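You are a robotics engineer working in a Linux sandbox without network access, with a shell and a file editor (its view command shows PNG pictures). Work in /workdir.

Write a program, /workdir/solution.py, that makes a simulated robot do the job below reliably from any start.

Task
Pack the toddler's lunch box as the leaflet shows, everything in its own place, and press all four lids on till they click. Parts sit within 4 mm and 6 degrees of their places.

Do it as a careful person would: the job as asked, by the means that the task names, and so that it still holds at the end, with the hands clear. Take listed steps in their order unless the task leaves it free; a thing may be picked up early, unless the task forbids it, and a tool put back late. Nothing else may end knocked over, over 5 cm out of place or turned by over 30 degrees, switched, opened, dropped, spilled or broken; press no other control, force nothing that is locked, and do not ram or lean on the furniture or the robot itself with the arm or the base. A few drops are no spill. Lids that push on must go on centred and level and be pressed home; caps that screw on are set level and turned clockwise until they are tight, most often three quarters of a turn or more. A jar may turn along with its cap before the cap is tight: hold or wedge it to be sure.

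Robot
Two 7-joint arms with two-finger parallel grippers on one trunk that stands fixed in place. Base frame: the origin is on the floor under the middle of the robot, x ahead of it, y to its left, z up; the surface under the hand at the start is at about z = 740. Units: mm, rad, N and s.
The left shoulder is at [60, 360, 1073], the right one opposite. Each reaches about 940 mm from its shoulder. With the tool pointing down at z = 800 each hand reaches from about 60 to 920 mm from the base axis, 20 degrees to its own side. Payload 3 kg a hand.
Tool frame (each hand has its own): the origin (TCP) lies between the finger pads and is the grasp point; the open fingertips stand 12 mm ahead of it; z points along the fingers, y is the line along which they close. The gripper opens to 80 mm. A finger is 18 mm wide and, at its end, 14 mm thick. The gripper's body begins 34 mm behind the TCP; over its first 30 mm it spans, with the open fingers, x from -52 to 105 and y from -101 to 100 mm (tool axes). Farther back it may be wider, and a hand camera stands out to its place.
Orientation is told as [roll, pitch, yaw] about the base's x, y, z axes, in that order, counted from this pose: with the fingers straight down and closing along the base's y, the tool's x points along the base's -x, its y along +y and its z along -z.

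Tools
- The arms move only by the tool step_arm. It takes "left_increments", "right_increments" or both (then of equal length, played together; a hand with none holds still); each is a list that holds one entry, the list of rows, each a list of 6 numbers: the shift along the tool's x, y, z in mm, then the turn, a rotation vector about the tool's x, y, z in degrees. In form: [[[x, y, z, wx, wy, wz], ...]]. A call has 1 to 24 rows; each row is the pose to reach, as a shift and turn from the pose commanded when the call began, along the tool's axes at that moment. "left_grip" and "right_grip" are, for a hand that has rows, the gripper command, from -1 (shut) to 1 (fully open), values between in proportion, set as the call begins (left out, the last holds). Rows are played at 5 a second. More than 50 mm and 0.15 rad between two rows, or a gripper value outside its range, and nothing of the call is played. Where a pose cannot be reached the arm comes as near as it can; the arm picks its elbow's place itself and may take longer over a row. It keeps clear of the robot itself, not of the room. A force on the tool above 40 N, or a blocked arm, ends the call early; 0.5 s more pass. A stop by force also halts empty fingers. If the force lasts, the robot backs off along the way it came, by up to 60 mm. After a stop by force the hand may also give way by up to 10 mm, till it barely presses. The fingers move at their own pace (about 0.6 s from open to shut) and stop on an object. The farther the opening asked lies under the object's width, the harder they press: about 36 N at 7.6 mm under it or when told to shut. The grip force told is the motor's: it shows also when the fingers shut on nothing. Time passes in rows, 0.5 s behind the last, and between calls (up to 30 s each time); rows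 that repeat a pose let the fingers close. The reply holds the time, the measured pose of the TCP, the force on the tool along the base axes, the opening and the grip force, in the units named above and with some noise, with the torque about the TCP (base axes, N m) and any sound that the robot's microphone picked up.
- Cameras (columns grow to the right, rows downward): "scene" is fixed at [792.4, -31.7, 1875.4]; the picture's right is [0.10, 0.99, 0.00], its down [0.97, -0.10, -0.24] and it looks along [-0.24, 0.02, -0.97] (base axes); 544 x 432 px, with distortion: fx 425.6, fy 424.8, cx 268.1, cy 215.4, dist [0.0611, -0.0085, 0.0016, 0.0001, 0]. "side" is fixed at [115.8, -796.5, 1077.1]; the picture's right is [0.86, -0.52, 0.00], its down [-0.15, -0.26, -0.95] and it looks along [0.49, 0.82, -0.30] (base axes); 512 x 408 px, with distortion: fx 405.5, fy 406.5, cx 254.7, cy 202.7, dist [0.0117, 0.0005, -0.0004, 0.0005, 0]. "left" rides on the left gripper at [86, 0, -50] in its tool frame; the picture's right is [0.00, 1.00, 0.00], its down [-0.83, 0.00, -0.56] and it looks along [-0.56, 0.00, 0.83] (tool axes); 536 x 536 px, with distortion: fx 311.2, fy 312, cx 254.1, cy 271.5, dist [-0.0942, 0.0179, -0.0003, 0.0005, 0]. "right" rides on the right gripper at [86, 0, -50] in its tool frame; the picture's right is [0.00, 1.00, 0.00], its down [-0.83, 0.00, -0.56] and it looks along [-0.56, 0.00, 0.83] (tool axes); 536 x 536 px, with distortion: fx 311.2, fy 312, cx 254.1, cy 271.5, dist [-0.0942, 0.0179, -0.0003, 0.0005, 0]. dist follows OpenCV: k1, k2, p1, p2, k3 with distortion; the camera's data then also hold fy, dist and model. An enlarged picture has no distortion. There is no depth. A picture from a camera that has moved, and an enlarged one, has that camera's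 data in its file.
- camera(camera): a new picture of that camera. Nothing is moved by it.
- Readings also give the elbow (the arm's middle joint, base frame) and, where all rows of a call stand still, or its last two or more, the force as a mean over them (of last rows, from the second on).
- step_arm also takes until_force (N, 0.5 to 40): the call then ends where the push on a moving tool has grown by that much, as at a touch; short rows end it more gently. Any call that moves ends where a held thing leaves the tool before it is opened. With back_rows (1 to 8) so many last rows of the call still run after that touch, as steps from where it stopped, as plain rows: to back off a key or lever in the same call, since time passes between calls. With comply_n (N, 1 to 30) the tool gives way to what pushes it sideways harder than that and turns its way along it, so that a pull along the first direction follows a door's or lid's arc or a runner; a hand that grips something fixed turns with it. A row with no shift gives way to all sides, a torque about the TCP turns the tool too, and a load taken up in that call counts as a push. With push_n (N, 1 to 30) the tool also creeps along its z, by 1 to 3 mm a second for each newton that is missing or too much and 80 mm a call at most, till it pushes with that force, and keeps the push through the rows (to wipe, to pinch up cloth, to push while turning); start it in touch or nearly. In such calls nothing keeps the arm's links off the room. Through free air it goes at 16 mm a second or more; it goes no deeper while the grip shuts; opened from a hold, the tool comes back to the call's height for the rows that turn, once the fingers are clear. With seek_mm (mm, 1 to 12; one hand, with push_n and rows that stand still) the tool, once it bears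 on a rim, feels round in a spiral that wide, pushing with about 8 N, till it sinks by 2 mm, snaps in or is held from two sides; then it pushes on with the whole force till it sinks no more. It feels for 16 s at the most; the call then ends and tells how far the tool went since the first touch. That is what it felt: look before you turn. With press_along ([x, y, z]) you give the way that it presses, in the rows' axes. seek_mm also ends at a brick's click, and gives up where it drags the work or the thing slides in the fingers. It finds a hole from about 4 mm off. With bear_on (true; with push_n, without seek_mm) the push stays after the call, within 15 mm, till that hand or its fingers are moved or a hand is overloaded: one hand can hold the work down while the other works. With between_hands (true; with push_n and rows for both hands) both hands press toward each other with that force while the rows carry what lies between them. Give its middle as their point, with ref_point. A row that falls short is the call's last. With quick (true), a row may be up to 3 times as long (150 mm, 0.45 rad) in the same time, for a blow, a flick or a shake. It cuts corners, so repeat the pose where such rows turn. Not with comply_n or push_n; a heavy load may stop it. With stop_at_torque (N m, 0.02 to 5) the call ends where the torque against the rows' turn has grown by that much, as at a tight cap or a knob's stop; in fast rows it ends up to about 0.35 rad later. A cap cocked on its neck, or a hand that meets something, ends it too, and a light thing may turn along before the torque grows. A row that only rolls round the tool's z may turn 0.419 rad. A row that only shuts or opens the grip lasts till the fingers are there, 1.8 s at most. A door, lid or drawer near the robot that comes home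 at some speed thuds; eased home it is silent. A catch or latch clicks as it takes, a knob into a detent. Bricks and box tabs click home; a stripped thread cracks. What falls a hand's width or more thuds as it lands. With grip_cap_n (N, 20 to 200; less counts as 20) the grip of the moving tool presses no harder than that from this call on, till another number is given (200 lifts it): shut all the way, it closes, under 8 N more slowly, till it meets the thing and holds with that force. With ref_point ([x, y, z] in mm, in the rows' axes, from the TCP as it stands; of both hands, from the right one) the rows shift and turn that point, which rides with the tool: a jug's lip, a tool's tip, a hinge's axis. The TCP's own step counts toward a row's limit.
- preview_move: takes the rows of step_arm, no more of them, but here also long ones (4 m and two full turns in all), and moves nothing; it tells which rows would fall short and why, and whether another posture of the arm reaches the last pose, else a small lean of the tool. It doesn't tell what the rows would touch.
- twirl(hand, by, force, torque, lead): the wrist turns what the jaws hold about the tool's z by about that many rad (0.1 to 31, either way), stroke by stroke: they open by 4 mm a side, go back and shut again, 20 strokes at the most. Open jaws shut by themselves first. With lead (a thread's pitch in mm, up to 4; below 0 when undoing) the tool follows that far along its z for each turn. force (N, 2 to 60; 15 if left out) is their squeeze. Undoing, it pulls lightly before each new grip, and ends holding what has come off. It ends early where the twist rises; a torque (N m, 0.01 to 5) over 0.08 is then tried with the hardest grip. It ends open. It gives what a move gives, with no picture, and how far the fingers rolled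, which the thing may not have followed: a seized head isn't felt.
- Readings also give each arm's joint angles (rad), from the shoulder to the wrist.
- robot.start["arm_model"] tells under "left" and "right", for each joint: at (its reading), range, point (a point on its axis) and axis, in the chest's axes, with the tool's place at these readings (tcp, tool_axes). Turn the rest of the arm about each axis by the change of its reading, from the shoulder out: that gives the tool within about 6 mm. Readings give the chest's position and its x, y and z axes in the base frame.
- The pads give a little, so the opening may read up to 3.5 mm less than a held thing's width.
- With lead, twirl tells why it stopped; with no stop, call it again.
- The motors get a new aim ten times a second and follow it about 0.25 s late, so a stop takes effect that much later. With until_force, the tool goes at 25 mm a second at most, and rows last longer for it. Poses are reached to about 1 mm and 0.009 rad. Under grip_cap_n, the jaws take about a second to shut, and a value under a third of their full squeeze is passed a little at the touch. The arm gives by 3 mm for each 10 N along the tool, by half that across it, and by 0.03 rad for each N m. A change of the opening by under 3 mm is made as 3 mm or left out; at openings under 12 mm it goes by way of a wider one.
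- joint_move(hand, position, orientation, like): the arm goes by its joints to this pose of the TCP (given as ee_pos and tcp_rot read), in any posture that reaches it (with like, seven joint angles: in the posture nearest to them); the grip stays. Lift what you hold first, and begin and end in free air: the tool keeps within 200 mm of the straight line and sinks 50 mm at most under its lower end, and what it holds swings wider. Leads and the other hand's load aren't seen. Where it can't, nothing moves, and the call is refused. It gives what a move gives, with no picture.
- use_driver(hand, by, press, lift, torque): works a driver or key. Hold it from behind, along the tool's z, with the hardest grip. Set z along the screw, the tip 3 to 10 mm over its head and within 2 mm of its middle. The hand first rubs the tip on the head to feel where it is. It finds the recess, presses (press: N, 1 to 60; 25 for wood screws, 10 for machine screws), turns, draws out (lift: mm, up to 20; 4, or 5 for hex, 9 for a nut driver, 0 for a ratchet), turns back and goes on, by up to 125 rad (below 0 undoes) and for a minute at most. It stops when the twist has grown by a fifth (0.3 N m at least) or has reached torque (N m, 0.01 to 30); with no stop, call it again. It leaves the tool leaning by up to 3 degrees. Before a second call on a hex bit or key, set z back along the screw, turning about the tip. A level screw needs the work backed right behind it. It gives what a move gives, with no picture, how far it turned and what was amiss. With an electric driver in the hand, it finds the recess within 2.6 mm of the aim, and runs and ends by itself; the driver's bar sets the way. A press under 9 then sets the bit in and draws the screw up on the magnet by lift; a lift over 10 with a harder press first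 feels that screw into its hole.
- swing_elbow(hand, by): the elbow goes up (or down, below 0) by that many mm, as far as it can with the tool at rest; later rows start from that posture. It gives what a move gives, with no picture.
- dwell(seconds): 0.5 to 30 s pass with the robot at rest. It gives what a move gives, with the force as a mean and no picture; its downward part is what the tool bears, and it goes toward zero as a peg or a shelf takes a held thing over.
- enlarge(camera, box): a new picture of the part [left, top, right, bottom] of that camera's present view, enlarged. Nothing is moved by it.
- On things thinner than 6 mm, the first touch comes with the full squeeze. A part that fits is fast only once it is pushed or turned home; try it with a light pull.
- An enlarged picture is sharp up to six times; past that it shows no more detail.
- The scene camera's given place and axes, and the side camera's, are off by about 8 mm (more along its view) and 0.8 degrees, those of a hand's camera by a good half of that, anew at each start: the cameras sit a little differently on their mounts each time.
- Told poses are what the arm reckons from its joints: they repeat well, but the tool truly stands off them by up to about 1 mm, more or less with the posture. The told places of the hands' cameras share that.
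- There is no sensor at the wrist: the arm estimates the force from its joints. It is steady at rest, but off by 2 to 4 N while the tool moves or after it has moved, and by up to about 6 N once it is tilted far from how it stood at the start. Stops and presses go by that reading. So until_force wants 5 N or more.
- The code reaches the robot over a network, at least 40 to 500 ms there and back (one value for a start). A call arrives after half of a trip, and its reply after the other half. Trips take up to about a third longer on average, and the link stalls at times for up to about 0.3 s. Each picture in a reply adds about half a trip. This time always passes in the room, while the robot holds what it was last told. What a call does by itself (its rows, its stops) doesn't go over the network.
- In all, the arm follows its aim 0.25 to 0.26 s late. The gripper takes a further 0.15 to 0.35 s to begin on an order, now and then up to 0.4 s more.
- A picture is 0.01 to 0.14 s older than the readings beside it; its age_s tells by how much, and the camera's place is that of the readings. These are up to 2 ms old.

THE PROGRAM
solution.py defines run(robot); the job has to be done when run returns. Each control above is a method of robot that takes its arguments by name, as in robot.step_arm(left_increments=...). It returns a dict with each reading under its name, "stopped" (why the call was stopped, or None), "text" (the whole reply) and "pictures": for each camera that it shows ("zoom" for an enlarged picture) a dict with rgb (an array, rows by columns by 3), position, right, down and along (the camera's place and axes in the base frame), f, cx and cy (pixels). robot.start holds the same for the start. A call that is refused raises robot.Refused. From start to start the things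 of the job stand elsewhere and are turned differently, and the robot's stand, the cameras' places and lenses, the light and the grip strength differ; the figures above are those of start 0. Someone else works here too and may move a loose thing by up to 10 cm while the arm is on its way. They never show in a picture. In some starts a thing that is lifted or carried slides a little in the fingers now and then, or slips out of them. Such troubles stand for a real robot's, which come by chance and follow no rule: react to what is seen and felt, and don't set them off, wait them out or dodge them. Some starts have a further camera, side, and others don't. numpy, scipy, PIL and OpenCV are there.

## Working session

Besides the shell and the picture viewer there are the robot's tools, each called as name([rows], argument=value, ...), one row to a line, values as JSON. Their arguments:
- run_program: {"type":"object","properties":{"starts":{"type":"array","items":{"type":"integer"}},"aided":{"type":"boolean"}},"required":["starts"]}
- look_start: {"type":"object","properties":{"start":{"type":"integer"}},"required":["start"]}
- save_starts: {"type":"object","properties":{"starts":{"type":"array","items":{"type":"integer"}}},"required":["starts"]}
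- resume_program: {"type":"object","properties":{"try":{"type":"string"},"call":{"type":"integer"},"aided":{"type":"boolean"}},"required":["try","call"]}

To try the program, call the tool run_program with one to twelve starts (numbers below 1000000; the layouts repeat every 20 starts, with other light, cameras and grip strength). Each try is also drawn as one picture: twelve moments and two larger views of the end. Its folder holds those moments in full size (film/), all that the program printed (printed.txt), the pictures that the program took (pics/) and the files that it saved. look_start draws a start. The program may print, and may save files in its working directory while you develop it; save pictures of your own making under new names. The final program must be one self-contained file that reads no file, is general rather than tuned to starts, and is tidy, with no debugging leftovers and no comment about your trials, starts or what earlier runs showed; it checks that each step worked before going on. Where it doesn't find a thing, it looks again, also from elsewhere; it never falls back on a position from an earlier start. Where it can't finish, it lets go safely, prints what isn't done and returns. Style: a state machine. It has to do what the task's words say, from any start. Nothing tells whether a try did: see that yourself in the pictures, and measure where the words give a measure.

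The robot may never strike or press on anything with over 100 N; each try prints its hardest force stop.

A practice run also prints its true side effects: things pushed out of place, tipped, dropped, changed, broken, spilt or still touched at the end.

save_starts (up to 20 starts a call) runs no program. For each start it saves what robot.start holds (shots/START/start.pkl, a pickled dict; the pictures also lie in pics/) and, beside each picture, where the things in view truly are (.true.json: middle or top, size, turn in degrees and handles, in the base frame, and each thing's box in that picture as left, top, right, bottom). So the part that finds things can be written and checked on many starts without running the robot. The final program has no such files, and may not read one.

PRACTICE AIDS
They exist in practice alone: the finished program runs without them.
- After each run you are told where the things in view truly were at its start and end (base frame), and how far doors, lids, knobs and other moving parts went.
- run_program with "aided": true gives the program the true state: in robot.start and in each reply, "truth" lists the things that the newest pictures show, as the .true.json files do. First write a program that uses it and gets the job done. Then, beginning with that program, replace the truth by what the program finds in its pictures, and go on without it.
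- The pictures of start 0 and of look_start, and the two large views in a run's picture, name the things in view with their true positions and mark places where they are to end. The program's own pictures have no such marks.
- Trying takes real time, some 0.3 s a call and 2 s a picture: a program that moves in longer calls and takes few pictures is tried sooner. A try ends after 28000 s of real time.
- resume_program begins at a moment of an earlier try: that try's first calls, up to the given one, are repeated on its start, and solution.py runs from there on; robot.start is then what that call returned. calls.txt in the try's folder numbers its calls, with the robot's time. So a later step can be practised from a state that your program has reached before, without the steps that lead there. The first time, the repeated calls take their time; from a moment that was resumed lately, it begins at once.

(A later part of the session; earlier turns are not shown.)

```bash
cd /workdir; ls; wc -l src/*.py; cat build.sh; cat src/a_core.py
```

```text
a.png
b.png
bak
board.png
build.sh
c.png
col.py
collect.py
cover.png
data.py
dbg.py
dbg.txt
devlib.py
e1.py
e2.py
e3.py
e4.py
e5.py
e6.py
e7.py
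ed.py
geo.py
hook.txt
leaf.png
leaf.py
leafref.png
lg.py
m.py
meas.py
meas2.py
pics
rep.py
runs
sh.py
shots
shp.py
shp2.py
solution.py
src
st.py
start0
t1.py
t10.py
t2.py
t3.py
t4.py
t5.py
t6.py
t7.py
t8.py
t9.py
tr.py
u1.py
u2.py
u3.py
u4.py
u5.py
u6.py
u7.py
u8.py
u9.py
v1.py
v2.py
v3.py
v4.py
v5.py
v6.py
v7.py
v8.py
v9.py
vt.py
world20.pkl
world21.pkl
world22.pkl
world23.pkl
world24.pkl
world25.pkl
world26.pkl
world27.pkl
world28.pkl
world29.pkl
world31.pkl
world34.pkl
world38.pkl
  241 src/a_core.py
  156 src/b_shapes.py
  320 src/c_vision.py
  157 src/d_search.py
  357 src/e_plan.py
  210 src/f_bench.py
  398 src/g_packer.py
 1839 total
#!/bin/bash
# build.sh [final | resume RUNDIR CALL]
cd /workdir
cat src/*.py > solution.py
if [ "$1" != final ]; then
  if [ "$1" = resume ]; then python -c "
import pickle;z=pickle.load(open('runs/$2/log.pkl','rb'))['snaps'];print('RESUME=(%r,%d)'%(pickle.dumps(z[$3]).hex(),$3))" >> solution.py; fi
  cat dbg.py >> solution.py
fi
python -c "import runpy;runpy.run_path('solution.py')" && wc -l solution.py
"""Packs a toddler's lunch box as its leaflet shows, with two arms and their hand cameras.

The program is a state machine (class Packer). It calibrates both hand cameras on the box,
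surveys the table, and takes each part through find, plan, grasp, carry, set, press and check.
Poses are 4 x 4 matrices in the base frame; lengths are in mm, angles in rad, forces in N.
"""
from contextlib import suppress
from dataclasses import dataclass, field
from functools import cached_property, lru_cache
from itertools import product

import cv2
import numpy as np
from scipy.spatial.transform import Rotation

TABLE = 740.0
DEG = np.pi / 180
UP = np.array([0.0, 0.0, 1.0])


# ----------------------------------------------------------------------------- geometry

def turn(vector):
    """Rotation matrix of a rotation vector."""
    return cv2.Rodrigues(np.asarray(vector, float))[0]


def turn_vector(matrix):
    return Rotation.from_matrix(matrix).as_rotvec()


def pose(position=(0, 0, 0), rotation=None):
    result = np.eye(4)
    result[:3, 3] = position
    if rotation is not None:
        result[:3, :3] = rotation
    return result


def level(x, y, z, yaw=0.0):
    return pose((x, y, z), turn((0, 0, yaw)))


def inverse(frame):
    return pose(-frame[:3, :3].T @ frame[:3, 3], frame[:3, :3].T)


def apply(frame, points):
    return np.asarray(points, float) @ frame[:3, :3].T + frame[:3, 3]


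def shifted(frame, shift):
    return pose(frame[:3, 3] + shift, frame[:3, :3])


def raised_to(frame, height):
    return shifted(frame, UP * (height - frame[2, 3]))


def unit(vector):
    return vector / (np.linalg.norm(vector, axis=-1, keepdims=True) + 1e-12)


def wrap(angle, period=2 * np.pi):
    return (angle + period / 2) % period - period / 2


def lean_of(axis):
    """The horizontal rotation vector that takes the vertical to this axis."""
    across = np.array([-axis[1], axis[0], 0.0])
    return unit(across) * np.arctan2(np.linalg.norm(across), axis[2])


def tilt_of(frame):
    return np.arccos(np.clip(frame[2, 2], -1, 1))


def yaw_of(frame):
    upright = turn(-lean_of(frame[:3, 2])) @ frame[:3, :3]
    return np.arctan2(upright[1, 0], upright[0, 0])


def gap(first, second):
    """Horizontal distance between two poses."""
    return np.linalg.norm(first[:2, 3] - second[:2, 3])


def angle_between(first, second):
    return np.arccos(np.clip((np.trace(first[:3, :3].T @ second[:3, :3]) - 1) / 2, -1, 1))


def disc(radius):
    return cv2.getStructuringElement(cv2.MORPH_ELLIPSE, (2 * radius + 1,) * 2)


DOWN = pose(rotation=np.diag([-1.0, 1.0, -1.0]))


def tool(position, yaw, lean=(0, 0, 0)):
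    """Tool pose with the fingers down, turned by yaw and then leant by a rotation vector."""
    return pose(position, turn(lean) @ turn((0, 0, yaw))) @ DOWN


# ----------------------------------------------------------------------------- arms

STILL = [0.0] * 6
FINGERTIP = 12.0            # ahead of the TCP
OUT_OF_REACH = "out of reach"


class Fault(Exception):
    """A step did not work; the state machine decides what follows."""


class Arm:
    """One arm: what it can reach, its straight moves and its gripper."""

    HAND, WRIST, UPPER_ARM, FOREARM, SPAN = 207.0, 88.0, 327.0, 393.0, 715.0
    ELBOW_ROOM = 290.0      # kept from the other hand's home

    def __init__(self, robot, name, readings):
        self.robot, self.name, self.readings = robot, name, readings
        self.side = 1 if name == "left" else -1
        self.shoulder = np.array([60.0, 360.0 * self.side, 1073.0])
        self.home = tool((380, 440 * self.side, 1060), 0)
        self.mount, self.balance = np.zeros(6), np.ones(3)      # its camera's pose error and colour cast
        self.handicap = 0.0                                     # added to the cost of its plans
        self.clicked = False

    def read(self, key):
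        return self.readings[f"{self.name}_{key}"]

    @property
    def pose(self):
        rotation = Rotation.from_euler("xyz", self.read("tcp_rot")).as_matrix()
        return pose(self.read("ee_pos"), rotation) @ DOWN

    @property
    def opening(self):
        return self.read("grip_width")

    @property
    def wound(self):
        """How far the upper arm has crept round its own axis."""
        return abs(self.read("joint angles")[2])

    def bearing(self, position):
        offset = position - self.shoulder
        return np.arctan2(offset[1], offset[0])

    def twist(self, frame):
        """The hand's turn from the middle of the last joint's range."""
        return wrap(yaw_of(frame @ DOWN) - self.bearing(frame[:3, 3]) + self.side * 45 * DEG)

    def reserve(self, frame):
        """How much farther the arm could stretch at this pose."""
        axis = frame[:3, 2]
        offset = frame[:3, 3] - self.HAND * axis - self.shoulder
        along = offset @ axis
        across = np.sqrt(max(offset @ offset - along ** 2, 0))
        return self.SPAN - np.hypot(along, across - self.WRIST)

    def wrist_bend(self, frame):
        """About how far the hand is bent in from the line of the forearm."""
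        offset = frame[:3, 3] - self.HAND * frame[:3, 2] - self.shoulder
        outward = unit(offset * (1, 1, 0))
        across, rise = offset @ outward - self.WRIST, offset[2]
        span = np.hypot(across, rise)
        opening = np.arccos(np.clip((self.FOREARM ** 2 + span ** 2 - self.UPPER_ARM ** 2) / (2 * self.FOREARM * span), -1, 1))
        return 78 * DEG + np.arctan2(rise, across) - opening - np.arcsin(frame[:3, 2] @ outward)

    def reaches(self, frame):
        return (0 < self.reserve(frame) < 540 and abs(self.twist(frame)) < 157 * DEG
                and self.wrist_bend(frame) > -22 * DEG
                and np.linalg.norm(frame[:2, 3] * (1, -1) - self.home[:2, 3]) > self.ELBOW_ROOM)

    def within_reach(self, frame):
        """The pose, drawn in towards the shoulder as far as need be."""
        inward = unit((self.shoulder - frame[:3, 3]) * (1, 1, 0))
        nearer = (shifted(frame, distance * inward) for distance in range(0, 300, 10))
        return next((near for near in nearer if self.reaches(near) and self.reserve(near) > 12), frame)

    def line(self, start, end, step):
        """Poses from start to end, turning the way that the last joint allows."""
        ends = []
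        for frame in (start, end):
            yaw = self.twist(frame) + self.bearing(frame[:3, 3]) - self.side * 45 * DEG
            ends.append(np.r_[frame[:3, 3], yaw, lean_of(-frame[:3, 2])])
        change = ends[1] - ends[0]
        angle = abs(change[3]) + np.linalg.norm(change[4:])
        count = int(np.ceil(max(np.linalg.norm(change[:3]) / step, angle / 0.135, 1)))
        values = ends[0] + np.arange(1, count + 1)[:, None] / count * change
        return [tool(value[:3], value[3], value[4:]) for value in values]

    def rows(self, frames):
        steps = inverse(self.pose) @ np.array(frames)
        return [[*map(float, step[:3, 3]), *map(float, turn_vector(step[:3, :3]) / DEG)] for step in steps]

    def call(self, rows, opening=None, **options):
        if opening is not None:
            options[f"{self.name}_grip"] = float(np.clip(opening / 40 - 1, -1, 1))
        reply = self.robot.step_arm(**{f"{self.name}_increments": [rows]}, **options)
        self.readings.update(reply)
        self.clicked |= "snap" in reply["text"].partition("heard")[2]
        return reply

    def move(self, *goals, step=45.0, **options):
        """Goes through the goals in straight lines; returns why it stopped early, or None."""
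        frames, start = [], self.pose
        for goal in goals:
            frames += self.line(start, goal, step)
            start = goal
        frames.append(start)
        for first in range(0, len(frames), 24):
            reply = self.call(self.rows(frames[first:first + 24]), **options)
            if reply["stopped"]:
                return reply["stopped"]
            if OUT_OF_REACH in reply["text"] and np.linalg.norm(
                    self.pose[:3, 3] - frames[first:first + 24][-1][:3, 3]) > 3:
                return OUT_OF_REACH
        return None

    def grip(self, opening, rows=3):
        """Drives the jaws to this opening with the arm at rest."""
        if self.call([STILL] * rows, opening)["stopped"]:
            self.call([STILL] * rows)

    def holds(self):
        """Whether the jaws press on something. The press on soft food is faint, so it is felt several times."""
        for _ in range(4):
            if self.read("grip_force") > 0.5 and self.opening > 1.5:
                return True
            self.readings.update(self.robot.dwell(seconds=0.5))
        return False

    def unwind(self):
        """Brings the joints back to their plain posture; the hand has to be at home."""
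        plain = [0.25 * self.side, -0.7, 0.0, 2.73, 0.0, 1.1, 0.25 * self.side]
        with suppress(self.robot.Refused):
            self.readings.update(self.robot.joint_move(
                hand=self.name, position=self.read("ee_pos"), orientation=self.read("tcp_rot"), like=plain))
```

```bash
cd /workdir; cat src/g_packer.py | head -420
```

```text
# ----------------------------------------------------------------------------- the job

@dataclass
class Step:
    kind: Kind
    place: np.ndarray       # in the box's frame


NEAR, FAR, CELLS, QUARTER = -51.5, 15.5, (-54.5, 14.5, 83.5), np.pi / 2
STEPS = [
    Step(LONG_DIVIDER, level(-18, 14.5, FLOOR, QUARTER)),
    Step(SHORT_DIVIDER, level(-18, -20, FLOOR)), Step(SHORT_DIVIDER, level(-18, 49, FLOOR)),
    *(Step(pot, level(FAR, cell, FLOOR)) for pot, cell in zip(POTS, CELLS)),
    *(Step(POT_LID, level(FAR, cell, 36.5)) for cell in CELLS),
    Step(MUFFIN, level(NEAR, CELLS[1], FLOOR)),
    Step(RICE_CAKE, level(NEAR, CELLS[0], FLOOR)), Step(SANDWICH, level(NEAR, CELLS[2], FLOOR)),
    Step(RICE_CAKE, level(NEAR, CELLS[0], FLOOR + 16)), Step(SANDWICH, level(NEAR, CELLS[2], FLOOR + 22)),
    Step(FORK, level(66.5, -58.75, FLOOR, -QUARTER)), Step(SPOON, level(66.5, 58.75, FLOOR, -QUARTER)),
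    Step(ICE_PACK, level(-18, -103, FLOOR)),
    Step(COVER, level(0, 0, 47, QUARTER)),
]


class Packer:
    """The state machine. Each state is a method that returns the next state, or raises a Fault."""

    MOST_FAULTS, MOST_STATES, MOST_DRAGS = 10, 150, 4      # in one step

    def __init__(self, robot):
        self.robot, self.bench = robot, Bench(robot)
        self.todo, self.flaws = list(STEPS), []
        self.plan = None
        self.taken = self.in_hand = None    # the held part's frame in the tool frame, at first and at present
        self.landed_near, self.seated = None, False
        self.faults = self.states = self.drags = 0

    def run(self):
        state = self.find_box
        while state:
            self.states += 1
            if self.faults > self.MOST_FAULTS or self.states > self.MOST_STATES:
                state = self.finish
            try:
                state = state()
            except (Fault, self.robot.Refused) as fault:
                print(f"{self.kind.name}: {fault}")
                self.faults += 1
                state = self.recover

    @property
    def kind(self):
        return self.todo[0].kind

    @property
    def arm(self):
        return self.plan.arm

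    @property
    def load(self):
        return apply(self.in_hand, skin(self.kind))

    @property
    def place(self):
        """Where the present step's part belongs."""
        return self.bench.box.frame @ self.todo[0].place

    @property
    def pot(self):
        """The pot that is nearest to the present step's place."""
        return min((thing for thing in self.bench.packed if thing.kind in POTS), key=lambda pot: gap(pot.frame, self.place))

    @property
    def goal(self):
        """Where the part is set down: in its place, but a pot's lid where the pot really stands."""
        if self.kind is POT_LID:
            return level(*self.pot.frame[:2, 3], self.place[2, 3])
        return self.place

    # ---- getting to know the table

    def find_box(self):
        bench, views = self.bench, []
        for x, y, arm in product((520, 380, 680), (120, 380), bench.arms):
            views += bench.tour(arm, [tool((x, y * arm.side, 1080), 0)])
            found = search(BOX, views)
            if found and found[0].trust > 0.3:
                bench.box = found[0]
                return self.survey
        raise Fault("the box is not to be seen")

    def survey(self):
        """Calibrates each hand's camera on the box, and finds all the things."""
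        bench, views = self.bench, []
        for arm in bench.arms:
            over_box = [tool((*bench.box.middle[:2], z), yaw * arm.side * DEG) @ pose((25, 0, 0))
                        for yaw, z in ((60, 1000), (-20, 960), (-105, 1000))]
            own = bench.tour(arm, bench.stations(arm) + over_box)
            bench.calibrate(arm, own, own[-3:])
            views += own
        bench.loose = discover(bench.missing(), views, bench.things)
        if any(bench.missing().values()):
            bench.sweep(40)
        return self.find

    def find(self):
        if not self.todo:
            return self.finish
        self.plan = None
        if not any(thing.kind is self.kind for thing in self.bench.loose):
            self.bench.sweep((0, -50, 50)[self.faults % 3])
        return self.choose

    def choose(self):
        bench = self.bench
        plans = [Planner(bench.arms, bench.things, thing, self.goal).best()
                 for thing in bench.loose if thing.kind is self.kind]
        if not any(plans):
            return self.draw_clear
        self.plan = min(filter(None, plans), key=lambda plan: plan.cost)
        return self.approach

    def draw_clear(self):
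        """Drags a part from where it is too far or too hemmed in to be taken, a little more firmly each time."""
        bench = self.bench
        self.drags += 1
        for thing in [thing for thing in bench.loose if thing.kind is self.kind]:
            arm, goal = clearing(bench.arms, bench.things, thing)
            if arm and bench.relocate(thing, [bench.look_down(arm, thing)]):
                arm, goal = clearing(bench.arms, bench.things, thing)
                if arm and bench.drag(arm, thing, goal, self.drags):
                    thing.frame = goal
                    bench.relocate(thing, [bench.look_down(arm, thing)])
                    return self.choose
            bench.loose.remove(thing)
        raise Fault("there is none that a hand can take")

    # ---- taking a part

    def approach(self):
        bench, plan, arm = self.bench, self.plan, self.arm
        height = max(80, 0.7 * self.kind.size[0])
        try:
            bench.travel(arm, arm.within_reach(shifted(plan.pick.tool, UP * height)), plan.pick.opening)
        except Fault:
            arm.handicap += 30
            raise
        views = [bench.look(arm)]
        if not bench.relocate(plan.thing, views):
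            views += bench.tour(arm, [shifted(plan.pick.tool, UP * 200)])
            if not bench.relocate(plan.thing, views):
                bench.loose.remove(plan.thing)
                raise Fault("it is no longer where it was")
        bench.review(plan.thing, views[0])
        return self.close_in if plan.adapt_pick(Terrain(bench.things)) else self.choose

    def close_in(self):
        """A last look, with the fingertips just above the part."""
        bench, plan, arm, thing = self.bench, self.plan, self.arm, self.plan.thing
        terrain = Terrain(bench.things)
        height = max(clear_height(plan.pick.tool, opening, None, terrain) for opening in (0, plan.pick.opening))
        hover = raised_to(plan.pick.tool, height)
        if arm.move(arm.within_reach(raised_to(hover, max(arm.pose[2, 3], height))), hover, step=25,
                    opening=plan.pick.opening):
            arm.handicap += 30
            raise Fault("the hand does not get to it")
        prior = close_to(thing.frame, thing.kind.middle, (0.7, 0.7, 0.3, 0.003, 0.003, 0.02))
        found = fit(thing.kind, thing.frame, [bench.look(arm)], prior, (4, 2.5, 1.5), bench.screens(thing))
        if found.score < 0.3:
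            raise Fault("it is not under the hand")
        thing.frame = found.frame
        return self.grasp if plan.adapt_pick(Terrain(bench.things)) else self.choose

    def grasp(self):
        plan, arm, hold = self.plan, self.arm, HOLDS[self.kind]
        arm.move(raised_to(plan.pick.tool, arm.pose[2, 3]), opening=plan.pick.opening)
        arm.move(plan.pick.tool, step=5, until_force=7)
        if np.linalg.norm(arm.pose[:3, 3] - plan.pick.tool[:3, 3]) > 3:
            raise Fault("the fingers met something on their way down")
        offset = apply(inverse(arm.pose), plan.pick.tool[:3, 3] - UP * plan.pick.fall) * (1, 0, 1)
        if hold.soft:
            arm.grip(hold.width + 1)
        arm.grip(hold.squeeze)
        if not (hold.soft or arm.holds()) or arm.opening > hold.width + 5:
            raise Fault("the jaws did not get hold of it")
        self.taken = self.in_hand = pose(offset) @ inverse(plan.grasp)
        self.drags = 0
        self.bench.loose.remove(plan.thing)
        return self.carry

    # ---- bringing it to its place

    def holding(self):
        """Whether the part is in the jaws: as they feel, or, for soft food that hardly presses back, as it looks."""
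        bench, arm = self.bench, self.arm
        return arm.holds() or HOLDS[self.kind].soft and bench.load_in_hand(
            arm, self.kind, arm.pose @ self.taken, bench.look(arm)).score > 0.55

    def carry(self):
        bench, arm = self.bench, self.arm
        if not bench.rise(arm, self.load) or not self.holding():
            raise Fault("it did not come up with the hand")
        bench.go(arm, shifted(self.plan.place.tool, UP * 12), load=self.load)
        if not self.holding():
            raise Fault("it slipped out of the fingers")
        return self.aim

    def aim(self):
        """Measures the part in the hand and the box beneath it."""
        bench, plan, arm = self.bench, self.plan, self.arm
        view = bench.look(arm)
        held = bench.load_in_hand(arm, self.kind, arm.pose @ self.taken, view)
        if held.score < 0.25:
            raise Fault("it is not to be seen in the hand")
        self.in_hand = inverse(arm.pose) @ held.frame
        if plan.spot is not None:
            goals = [(shifted(plan.place.tool, -UP * plan.place.fall) @ inverse(plan.grasp), 0.0)]
        else:
            if self.kind is not COVER and not bench.follow_box(view, [held]):
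                bench.go(arm, arm.within_reach(raised_to(arm.pose, 1000)), load=self.load)
                bench.seek_box([bench.look(arm)])
            elif self.kind is POT_LID and self.faults:
                bench.measure(self.pot, view, [held])
            goals = equals(self.kind, self.goal)
        place = best_place(arm, self.kind, goals, inverse(self.in_hand), Terrain(bench.things), plan.place.tool)
        if place.cost == np.inf:
            raise Fault("its place is out of reach")
        plan.grasp, plan.place = inverse(self.in_hand), place
        if gap(place.tool, arm.pose) > 12 or angle_between(place.tool, arm.pose) > 12 * DEG or arm.pose[2, 3] > 990:
            return self.carry
        return self.lower

    def lower(self):
        arm, place, hold = self.arm, self.plan.place, HOLDS[self.kind]
        arm.clicked = False
        for _ in range(2):
            arm.move(raised_to(place.tool, arm.pose[2, 3]))
        beyond = -1.0 * (place.fall < 1) if hold.soft else 3.0 * (place.fall < 0.5)
        if self.holding() and not arm.move(shifted(place.tool, UP * 5), step=5, until_force=8):
            arm.move(shifted(place.tool, -UP * beyond), step=2, until_force=8)
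        if not self.holding():
            raise Fault("it slipped out of the fingers")
        if arm.pose[2, 3] > place.tool[2, 3] + (8 if self.kind in DIVIDERS else 3.5):
            raise Fault("it does not go down into its place")
        return self.press_cover if self.kind is COVER and self.plan.spot is None else self.release

    def release(self):
        bench, plan, arm = self.bench, self.plan, self.arm
        frame = shifted(arm.pose, -UP * plan.place.fall) @ self.in_hand
        arm.grip(plan.place.opening)
        self.in_hand, plan.thing.perched = None, plan.spot is None
        plan.thing.frame = self.goal if plan.spot is None else frame
        (bench.packed if plan.spot is None else bench.loose).append(plan.thing)
        arm.move(shifted(arm.pose, UP * 45), step=12)
        return self.placed() if plan.spot is None else self.find

    def placed(self):
        """The state that follows once the part has come to its place."""
        return self.press_lid if self.kind is POT_LID else self.press_divider if self.kind in DIVIDERS else self.check

    # ---- pressing home and checking

    def touch_top(self, aside=0.0):
        """Sets the shut fingertips on the middle of the part; returns how much too high its top stands."""
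        arm = self.arm
        top = tool(apply(self.goal, (0, aside, self.kind.size[2] + FINGERTIP)), yaw_of(arm.pose @ DOWN))
        self.bench.go(arm, shifted(top, UP * 12), 0)
        arm.move(shifted(top, UP * 12), step=8, until_force=8)
        arm.move(shifted(top, -UP * 6), step=2, until_force=6)
        return arm.pose[2, 3] - top[2, 3]

    def press_divider(self):
        excess = self.touch_top(aside=6)
        self.bench.rise(self.arm)
        return self.check if excess < 2.5 else self.take_again("it stands too high")

    def press_lid(self):
        arm = self.arm
        if self.touch_top() < 6:
            arm.call([STILL] * 10, push_n=28)
            if not arm.clicked:
                arm.call([STILL] * 14, push_n=30)
        self.bench.rise(arm)
        return self.check if arm.clicked else self.take_again("it did not click")

    def press_cover(self):
        arm = self.arm
        for _ in range(2):
            arm.call([STILL] * 14, push_n=30)
            if arm.clicked:
                arm.move(shifted(arm.pose, UP * 9), step=3)
                return self.release
        raise Fault("it did not click")

    def take_again(self, reason):
        """The state that follows when the part has not come to sit as it should."""
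        print(f"{self.kind.name}: {reason}")
        self.faults += 1
        self.bench.packed.remove(self.plan.thing)
        self.landed_near, self.seated = self.plan.thing.middle, False
        return self.seek_dropped

    def check(self):
        """Measures from above whether the part sits in its place."""
        bench, arm, thing = self.bench, self.arm, self.plan.thing
        view = bench.look_down(arm, thing)
        if self.kind is not COVER and not bench.follow_box(view):
            bench.seek_box([view])
        if not bench.measure(thing, view):
            return self.take_again("it is not to be seen in its place")
        place = nearest_equal(self.kind, self.place, thing.frame)
        shift, angle = gap(place, thing.frame), angle_between(place, thing.frame)
        if self.kind in DIVIDERS and (shift > 3.5 or angle > 4 * DEG):
            return self.take_again("it is not in its slots")
        if self.kind not in (COVER, *DIVIDERS, *POTS) and (shift > 2.2 + 0.2 * self.drags or angle > 4.2 * DEG):
            if self.drags < self.MOST_DRAGS:
                return self.nudge
            if shift > 4 or angle > 6 * DEG:
                self.flaws.append(f"{self.kind.name} ({shift:.0f} mm, {angle / DEG:.0f} degrees off)")
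        return self.next_step

    def nudge(self):
        """Drags the part to its place, a little more firmly each time."""
        thing = self.plan.thing
        self.drags += 1
        if self.bench.drag(self.arm, thing, nearest_equal(self.kind, self.place, thing.frame), self.drags - 1):
            return self.check
        return self.take_again("it has not gone down into its place")

    def next_step(self):
        self.todo.pop(0)
        self.faults = self.states = self.drags = 0
        for arm in self.bench.arms:
            arm.handicap = 0.0
        return self.find

    # ---- when something went wrong, and at the end

    def recover(self):
        bench = self.bench
        if not bench.loose and not bench.packed and not self.plan:
            return self.survey if bench.box and self.faults % 2 else self.find_box
        if not self.plan:
            return self.find
        arm = self.arm
        if self.in_hand is None:
            arm.grip(max(self.plan.pick.opening, arm.opening))
            bench.rise(arm)
            return self.placed() if self.plan.thing in bench.packed else self.find
        if not self.holding():
            self.landed_near, self.seated = apply(arm.pose @ self.in_hand, self.kind.middle), True
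            self.in_hand = None
            bench.rise(arm)
            return self.seek_dropped
        if self.faults % 3 == 0 or self.kind in (COVER, *DIVIDERS) and gap(arm.pose, self.place) < 70:
            self.plan.set_aside(inverse(self.in_hand), bench.things, bench.arms)
        return self.carry

    def seek_dropped(self):
        """Looks for a part that has left the fingers, first where it did so, then where it was taken."""
        bench, plan = self.bench, self.plan
        found = bench.seek_dropped(self.arm, self.kind, self.landed_near)
        if not found and np.linalg.norm((plan.thing.middle - self.landed_near)[:2]) > 80:
            found = bench.seek_dropped(self.arm, self.kind, plan.thing.middle)
        if not found:
            return self.find
        place = nearest_equal(self.kind, self.goal, found.frame)
        if (np.linalg.norm(place[:3, 3] - found.frame[:3, 3]) < 12 and angle_between(place, found.frame) < 25 * DEG
                and (self.seated or self.kind not in (POT_LID, COVER, *DIVIDERS)) and self.kind is not COVER):
            plan.thing = found
            found.frame = level(*found.frame[:2, 3], place[2, 3], yaw_of(found.frame))
            bench.packed.append(found)
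            return self.placed()
        bench.loose.append(found)
        return self.find

    def finish(self):
        """Puts down what is still held, clears the hands, and says how the job stands."""
        bench = self.bench
        if self.in_hand is not None:
            with suppress(Fault, self.robot.Refused):
                self.plan.set_aside(inverse(self.in_hand), bench.things, bench.arms)
                self.carry()
            with suppress(self.robot.Refused):
                arm = self.arm
                arm.move(raised_to(arm.pose, TABLE + FINGERTIP), step=5, until_force=6)
                arm.grip(HOLDS[self.kind].release)
                bench.rise(arm)
        for arm in bench.arms:
            with suppress(Fault, self.robot.Refused):
                bench.park(arm)
        left = self.flaws + [step.kind.name for step in self.todo]
        print("Not done: " + ", ".join(left) if left else "The lunch box is packed and shut.")


def run(robot):
    Packer(robot).run()
```

```bash
cd /workdir; cat src/f_bench.py; cat src/b_shapes.py
```

```text
# ----------------------------------------------------------------------------- the bench

def around(point, radius):
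    return np.clip(point[:2] + np.array([[-radius], [radius]]), *WORK_AREA)


def on_table(frame):
    return level(*frame[:2, 3], TABLE, yaw_of(frame))


def straightened(thing):
    """A thing's frame without its lean, unless it has fallen over."""
    if tilt_of(thing.frame) > 35 * DEG:
        return thing.frame
    return moved(thing.frame, np.r_[0, 0, 0, -lean_of(thing.frame[:3, 2])], thing.kind.middle)


class Bench:
    """What is known of the things on the table, and the means to look at them and to move over them."""

    def __init__(self, robot):
        self.robot, self.readings = robot, dict(robot.start)
        self.arms = [Arm(robot, name, self.readings) for name in ("left", "right")]
        self.box, self.loose, self.packed = None, [], []

    @property
    def things(self):
        return ([self.box] if self.box else []) + self.loose + self.packed

    def missing(self):
        """How many things of each kind are not accounted for."""
        return {kind: kind.count - sum(thing.kind is kind for thing in self.things) for kind in KINDS}

    def screens(self, thing):
        return [other for other in self.things if other is not thing and other.kind not in (BOARD, LEAFLET)
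                and gap(other.frame, thing.frame) < 150 + other.kind.size[0] / 2]

    def go(self, arm, goal, opening=None, load=None):
        """Takes a hand and the points of its load to the goal, or above it, well over all that may stand about."""
        widest = max(arm.opening, opening or 0)
        stop = arm.move(*route(arm, goal, widest, load, Terrain(self.things, RIM)), opening=opening)
        if stop:
            raise Fault(f"the {arm.name} hand was stopped on its way: {stop}")

    def rise(self, arm, load=None):
        """Lifts a hand straight up till it and its load are over all that may stand about; returns whether it could."""
        height = clear_height(arm.pose, arm.opening, load, Terrain(self.things, RIM))
        return height < arm.pose[2, 3] or arm.move(raised_to(arm.pose, height), step=12) in (None, OUT_OF_REACH)

    def park(self, arm):
        if np.linalg.norm(arm.pose[:3, 3] - arm.home[:3, 3]) > 20:
            self.go(arm, arm.home, 80)
        if arm.wound > 0.45:
            arm.unwind()

    def travel(self, arm, goal, opening):
        """As go for an empty hand, once the other arm is out of the way."""
        self.park(self.arms[arm is self.arms[0]])
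        if arm.wound > 0.9:
            self.park(arm)
        self.go(arm, goal, opening)

    def look(self, arm):
        reply = self.robot.camera(camera=arm.name)
        self.readings.update(reply)
        return View(reply["pictures"][arm.name], arm.pose, arm.opening, arm.mount, arm.balance)

    def tour(self, arm, stations):
        """Views from each of these tool poses."""
        views = []
        for station in stations:
            self.travel(arm, arm.within_reach(station), 80)
            views.append(self.look(arm))
        return views

    def look_down(self, arm, thing):
        """A view of a thing from close above."""
        return self.tour(arm, [tool((*thing.middle[:2], 950), yaw_of(arm.pose @ DOWN)) @ pose((-35, 0, 0))])[0]

    def drag(self, arm, thing, goal, firmness):
        """Draws a thing along with the fingertips on its top; returns False if its top stands too high."""
        way = best_drag(arm, thing, goal, Terrain([other for other in self.things if other is not thing]))
        if not way:
            return True
        start, end, opening = way
        bite = UP * (HOLDS[thing.kind].bite + 0.5 * min(firmness, 3))
        self.go(arm, shifted(start, UP * 12), opening)
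        too_high = arm.move(shifted(start, UP * 3), step=4, until_force=5)
        if not too_high:
            arm.move(shifted(start, -bite), shifted(end, -bite), step=1 + gap(start, end) / 30)
        self.rise(arm)
        return not too_high

    def stations(self, arm, shift=0.0):
        """Tool poses from which an arm's camera covers its half of the table."""
        x = self.box.middle[0] + shift
        return [tool((max(x + dx, 310), y * arm.side, 1080), 0) for dx, y in ((-190, 420), (60, 420), (60, 140), (-190, 140))]

    def sweep(self, shift):
        """Looks over the whole table again for what is missing."""
        views = [view for arm in self.arms for view in self.tour(arm, self.stations(arm, shift))]
        self.loose += discover(self.missing(), views, self.things)

    def circle(self, arm, point):
        """Views of a point from three sides."""
        yaw = arm.bearing(point) - arm.side * 45 * DEG
        return self.tour(arm, [tool((*point[:2], 960), yaw + arm.side * extra * DEG) for extra in (80, 0, -80)])

    def calibrate(self, arm, views, close_views):
        """Finds the colour cast and the true pose of an arm's camera, and with them the box."""
        arm.balance = table_colour(views)
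        for view in views:
            view.rebalance(arm.balance)
        for start in [self.box] + search(BOX, close_views, area=around(self.box.middle, 280)):
            mount, found = calibrate(views, on_table(start.frame))
            if found.score > 0.75:
                arm.mount, self.box.frame = mount, facing(found.frame, close_views)
                return
        raise Fault("the box is not to be made out")

    def move_box(self, frame):
        change, self.box.frame = frame @ inverse(self.box.frame), frame
        for thing in self.packed:
            thing.frame = change @ thing.frame

    def follow_box(self, view, screens=()):
        """Fits the box near where it was; returns whether the view bears it out."""
        prior = close_to(self.box.frame, np.zeros(3), (1, 1, 0.3, 0.001, 0.001, 0.01))
        found = fit(BOX, self.box.frame, [view], prior, (3, 2, 1.5), screens)
        if found.score < 0.6:
            farther = fit(BOX, self.box.frame, [view], prior, (8, 6, 4, 2.5, 1.5), screens)
            found = farther if farther.score > found.score + 0.08 else found
        if found.score > 0.4:
            self.move_box(on_table(found.frame))
        return found.score > 0.4

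    def seek_box(self, views):
        """Finds the box after it has been moved."""
        found = search(BOX, views, area=around(self.box.middle, 280))
        if not found or found[0].trust < CREDIBLE:
            raise Fault("the box is not to be seen")
        yaw = yaw_of(self.box.frame)
        self.move_box(level(*found[0].frame[:2, 3], TABLE, yaw + wrap(yaw_of(found[0].frame) - yaw, np.pi)))

    def measure(self, thing, view, screens=()):
        """Fits a thing that sits level in the box; returns whether the view bears it out."""
        prior = close_to(thing.frame, thing.kind.middle, (5, 5, 0.5, 0.005, 0.005, 0.1))
        low = thing.kind in (SANDWICH, RICE_CAKE, FORK, SPOON)
        shape, reaches = (crown(thing.kind), (8, 5, 4, 3.5)) if low else (thing.kind, (8, 5, 3, 2, 1.5))
        found = fit(shape, thing.frame, [view], prior, reaches, self.screens(thing) + list(screens))
        if found.score > 0.35:
            thing.frame = found.frame
        return found.score > 0.35

    def relocate(self, thing, views):
        """Finds a loose thing where it was or, failing that, nearby; returns whether it did."""
        others = [other for other in self.things if other is not thing]
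        supports = [other for other in others if other.kind in SUPPORTS]
        reaches = (6, 4, 2.5, 1.5)
        if thing.perched:
            found = fit(thing.kind, thing.frame, views, resting(thing.kind, thing.frame), reaches, self.screens(thing))
        else:
            found = settle(thing.kind, straightened(thing), views, supports, self.screens(thing), reaches)
        if 3 * DEG < tilt_of(thing.frame) < 35 * DEG:
            prior = resting(thing.kind, thing.frame, 2.0, 0.1)
            leaning = fit(thing.kind, thing.frame, views, prior, reaches, self.screens(thing))
            found = leaning if leaning.score > found.score + 0.03 else found
        if found.score < 0.55:
            nearby = discover({thing.kind: 1}, views, others, around(thing.middle, 120 + thing.kind.size[0] / 2))
            found = max([found] + nearby, key=lambda candidate: candidate.trust)
        if found.score > 0.4:
            thing.frame = found.frame
        return found.score > 0.4

    def seek_dropped(self, arm, kind, point):
        """The thing of this kind that has landed near a point, or None."""
        views, area = self.circle(arm, point), around(point, 110 + kind.size[0] / 2)
        if covers(self.box.footprint, point, 40):
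            self.follow_box(views[1])
        found = tumbled(kind, views, self.things, area)
        for plain in discover({kind: 1}, views, self.things, area):
            if plain.score > found.score - 0.06:
                return plain
        return found if found.score > CREDIBLE else None

    def review(self, thing, view):
        """Notices neighbours of a thing that are no longer where they were."""
        for other in self.screens(thing):
            if other in self.loose and other.kind not in SUPPORTS:
                found = fit(other.kind, other.frame, [view], resting(other.kind, other.frame), (4, 2), self.screens(other))
                if found.seen > 50 and found.score < 0.25:
                    self.relocate(other, [view])

    def load_in_hand(self, arm, kind, frame, view):
        """Fits a thing that was taken in this frame; it may since have slid down or swung between the pads."""
        shape = gripped(kind, arm.opening)
        pads, axes = apply(inverse(frame), view.tool[:3, 3]), turn((0, 0, yaw_of(view.tool @ DOWN)))
        roll = 0.03 if HOLDS[kind].soft or kind is ICE_PACK else 0.003
        best = fit(shape, frame, [view], close_to(frame, pads, (1, 1, 0.4, roll, 0.005, 0.003), axes), (4, 2.5, 1.5))
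        to_beat = best.score + 0.12
        for slide, swing in ((3, 0), (8, 0), (4, 14), (4, -14), (4, 30), (4, -30)):
            if to_beat < (1 if slide < 4 else 0.7):
                start = moved(frame, np.r_[-slide * UP, swing * DEG * axes[:, 1]], pads)
                prior = close_to(start, pads, (1, 1, 3, max(roll, 0.01), 0.08, 0.01), axes)
                found = fit(shape, start, [view], prior, (10, 7, 4, 2.5, 1.5))
                if found.score > to_beat:
                    best, to_beat = found, found.score + 0.05
        return best


# ----------------------------------------------------------------------------- the parts

def ring(length, width, radius, z, steps=6):
    """A rectangle with round corners (a circle if the radius is half its size) at height z."""
    angles = np.linspace(0, np.pi / 2, steps)
    corners = []
    for quarter, (sx, sy) in enumerate([(1, 1), (-1, 1), (-1, -1), (1, -1)]):
        a = angles + quarter * np.pi / 2
        corners.append(np.c_[sx * (length / 2 - radius) + radius * np.cos(a),
                             sy * (width / 2 - radius) + radius * np.sin(a), np.full(steps, z)])
    return np.vstack(corners)


def circle(radius, z):
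    return ring(2 * radius, 2 * radius, radius, z, 13)


def slab(length, width, height, corner, edge, at=(0, 0, 0)):
    """Surface points of an upright block or disc with rounded edges, its foot at `at`."""
    rings = []
    for angle in np.linspace(0, np.pi / 2, 4):
        inset, rise = edge * (1 - np.cos(angle)), edge * (1 - np.sin(angle))
        for z in (rise, height - rise):
            rings.append(ring(length - 2 * inset, width - 2 * inset, max(corner - inset, 0), z,
                              13 if corner > 10 else 4))
    return np.vstack(rings) + at


def block(x, y, z):
    """The eight corners of a block given by its extents."""
    return np.array([(a, b, c) for a in x for b in y for c in z], float)


def lying(points, rotation):
    """The frame of a body that is turned by a rotation vector and rests on the level z = 0."""
    frame = pose(rotation=turn(rotation))
    placed = apply(frame, points)
    return shifted(frame, -np.r_[(placed.min(0) + placed.max(0))[:2] / 2, placed[:, 2].min()])


@dataclass(eq=False)
class Kind:
    """A sort of thing. Its frame stands in the middle of its foot, x along its length."""
    name: str
    colour: str
    symmetry: int                               # equal turns about z; 0 for round
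    hulls: list                                 # convex bodies that show: (points, colour)
    faces: list = field(default_factory=list)   # flat faces, anticlockwise: (points, colour)
    solids: list = None                         # convex bodies that hide things and stop the hand
    count: int = 1
    falls: tuple = ()                           # turns to the other ways in which it may be lying
    tumbles: tuple = ()                         # and to those in which it may land when dropped

    def __post_init__(self):
        self.solids = self.solids or [points for points, _ in self.hulls]
        self.points = np.vstack([points for points, _ in self.hulls])
        self.centres = [(points.min(0) + points.max(0)) / 2 for points, _ in self.hulls]
        self.size = np.ptp(self.points, axis=0)
        self.middle = np.array([0, 0, self.size[2] / 2])
        self.rests = [np.eye(4)] + [lying(self.points, np.array(fall) * DEG) for fall in self.falls]
        self.landings = self.rests + [lying(self.points, np.array(fall) * DEG) for fall in self.tumbles]


def gripped(kind, opening):
    """A thing as it looks in the jaws: soft food is squeezed, and the long divider's sides mirror the box."""
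    if kind is LONG_DIVIDER:
        return Kind(kind.name, kind.colour, kind.symmetry, [(kind.points, "mirroring lime")])
    scale = (1, min((opening + 1) / kind.size[1], 1) if kind in FOOD else 1, 1)
    hulls, faces = ([(points * scale, colour) for points, colour in parts] for parts in (kind.hulls, kind.faces))
    return Kind(kind.name, kind.colour, kind.symmetry, hulls, faces)


def crown(kind):
    """A thing as it looks in a compartment, where its sides are in the dark."""
    tops = [(points[points[:, 2] > points[:, 2].max() - 0.6], colour) for points, colour in kind.hulls]
    return Kind(kind.name, kind.colour, kind.symmetry, tops)


def make_pot(colour):
    body = np.vstack([circle(21.8, 0), circle(23, 3.5), circle(25, 38)])
    return Kind(f"{colour} pot", colour, 0, [(body, colour)], tumbles=([0, 87, 0],))


def make_disc(name, diameter, height, edge, count):
    return Kind(name, "white", 0, [(slab(diameter, diameter, height, diameter / 2, edge), "white")],
                [(circle(diameter / 2 - 0.15, height - 0.7 * edge), "white")], count=count)


def make_divider(name, colour, length, count):
    body = np.vstack([ring(length - 8, 3.4, 0, 0, 1), ring(length, 3.4, 0, 5, 1), ring(length, 3.4, 0, 36, 1)])
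    return Kind(name, colour, 2, [(body, colour)], count=count, tumbles=([90, 0, 0],))


def make_fork():
    handle, head = slab(63, 16.5, 15.5, 3.3, 3.3, (-20.5, 0, 0)), slab(30, 22, 4, 1.5, 1.5, (37, 0, 4.8))
    return Kind("fork", "pink", 1, [(handle, "pink"), (head, "pink")])


def make_spoon():
    handle = slab(63, 16.5, 15.5, 3.3, 3.3, (-20.5, 0, 0))
    bowl = [circle(12 * np.cos(a), 9.3 - 6.7 * np.sin(a)) * (1.2, 1, 1) + (37.3, 0, 0) for a in (0, 0.4, 0.8, 1.2)]
    return Kind("spoon", "red", 1, [(handle, "red"), (np.vstack(bowl), "red")])


def make_sandwich():
    jam = np.array([[25, -22, 9.7], [25, 22, 9.7], [25, 22, 14], [25, -22, 14]])
    faces = [(apply(level(0, 0, 0, k * np.pi / 2), jam), "jam") for k in range(4)]
    return Kind("sandwich", "bread", 4, [(slab(50, 50, 22, 3, 2.5), "bread")], faces, count=2)


def make_muffin():
    dome = [circle(25.3 * np.cos(a), 25.5 + 16 * np.sin(a)) for a in np.radians([0, 15, 30, 45, 60, 75, 88])]
    case = np.vstack([circle(17.8, 0), circle(24.3, 25.3)])
    return Kind("muffin", "brown", 0, [(np.vstack(dome), "brown"), (case, "white")], falls=([0, 75, 0],))


def make_box():
    body = np.vstack([ring(172, 238, 5, 1.3), ring(172, 238, 5, RIM - 1), ring(170.6, 236.6, 4.4, RIM)])
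    walls = [block((s * 83, s * 86), (-119, 119), (0, RIM)) for s in (-1, 1)]
    walls += [block((-86, 86), (s * 116, s * 119), (0, RIM)) for s in (-1, 1)]
    return Kind("lunch box", "blue", 1, [(body, "blue")], solids=walls + PARTITIONS)


def make_cover():
    plate = slab(245.5, 180, 13, 8, 5)
    return Kind("box lid", "lime", 2, [(plate, "lime")], solids=[plate, block((-45, 45), (-7, 7), (13, 38))])


def make_leaflet():
    """It leans back from its foot, along its own y."""
    sheet = np.array([(x, 150 * k, 2 + 265 * k) for x in (-210.5, 210.5) for k in (0, 1)])
    steps = [block((-208, 208), (2.5 * k + 4, 155), (0, 4.5 * k + 4.5)) for k in range(60)]
    return Kind("leaflet", "white", 1, [(sheet, "white")], solids=steps)


FLOOR, RIM, SLOTS = 4.0, 56.0, (-36, 0, 36)
PARTITIONS = [block((47, 50), (-116, 116), (0, 40)), block((-83, 47), (-90, -87), (0, 40)),
              block((50, 83), (-1.5, 1.5), (0, 40))]
BOX, COVER, LEAFLET = make_box(), make_cover(), make_leaflet()
BOARD = Kind("cutting board", "wood", 2, [(slab(250, 165, 10, 4, 3), "wood")])
RACK = Kind("rack", "tan", 2, [(slab(170, 106, 6, 1, 1), "tan")],
            solids=[block((-85, 85), (-53, 53), (0, 6))] + [
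                block((-50, 50), (y + s * 3, y + s * 9), (0, 17)) for y in SLOTS for s in (-1, 1)])
LONG_DIVIDER = make_divider("long divider", "lime", 201, 1)
SHORT_DIVIDER = make_divider("short divider", "yellow", 128, 2)
ORANGE_POT, GREEN_POT, PURPLE_POT = (make_pot(colour) for colour in ("orange", "green", "purple"))
POT_LID = make_disc("pot lid", 56.7, 11.3, 1.5, 3)
RICE_CAKE = make_disc("rice cake", 50, 16, 2.8, 2)
SANDWICH, MUFFIN, FORK, SPOON = make_sandwich(), make_muffin(), make_fork(), make_spoon()
ICE_PACK = Kind("ice pack", "ice", 2, [(slab(118.3, 20.2, 45.6, 3.7, 3.7), "ice")], tumbles=([90, 0, 0],))
SUPPORTS, DIVIDERS = (BOARD, RACK), (LONG_DIVIDER, SHORT_DIVIDER)
POTS, FOOD = (ORANGE_POT, GREEN_POT, PURPLE_POT), (RICE_CAKE, SANDWICH, MUFFIN)
PARTS = (*DIVIDERS, *POTS, POT_LID, *FOOD, FORK, SPOON, ICE_PACK)
KINDS = (BOX, LEAFLET, COVER) + SUPPORTS + PARTS
```

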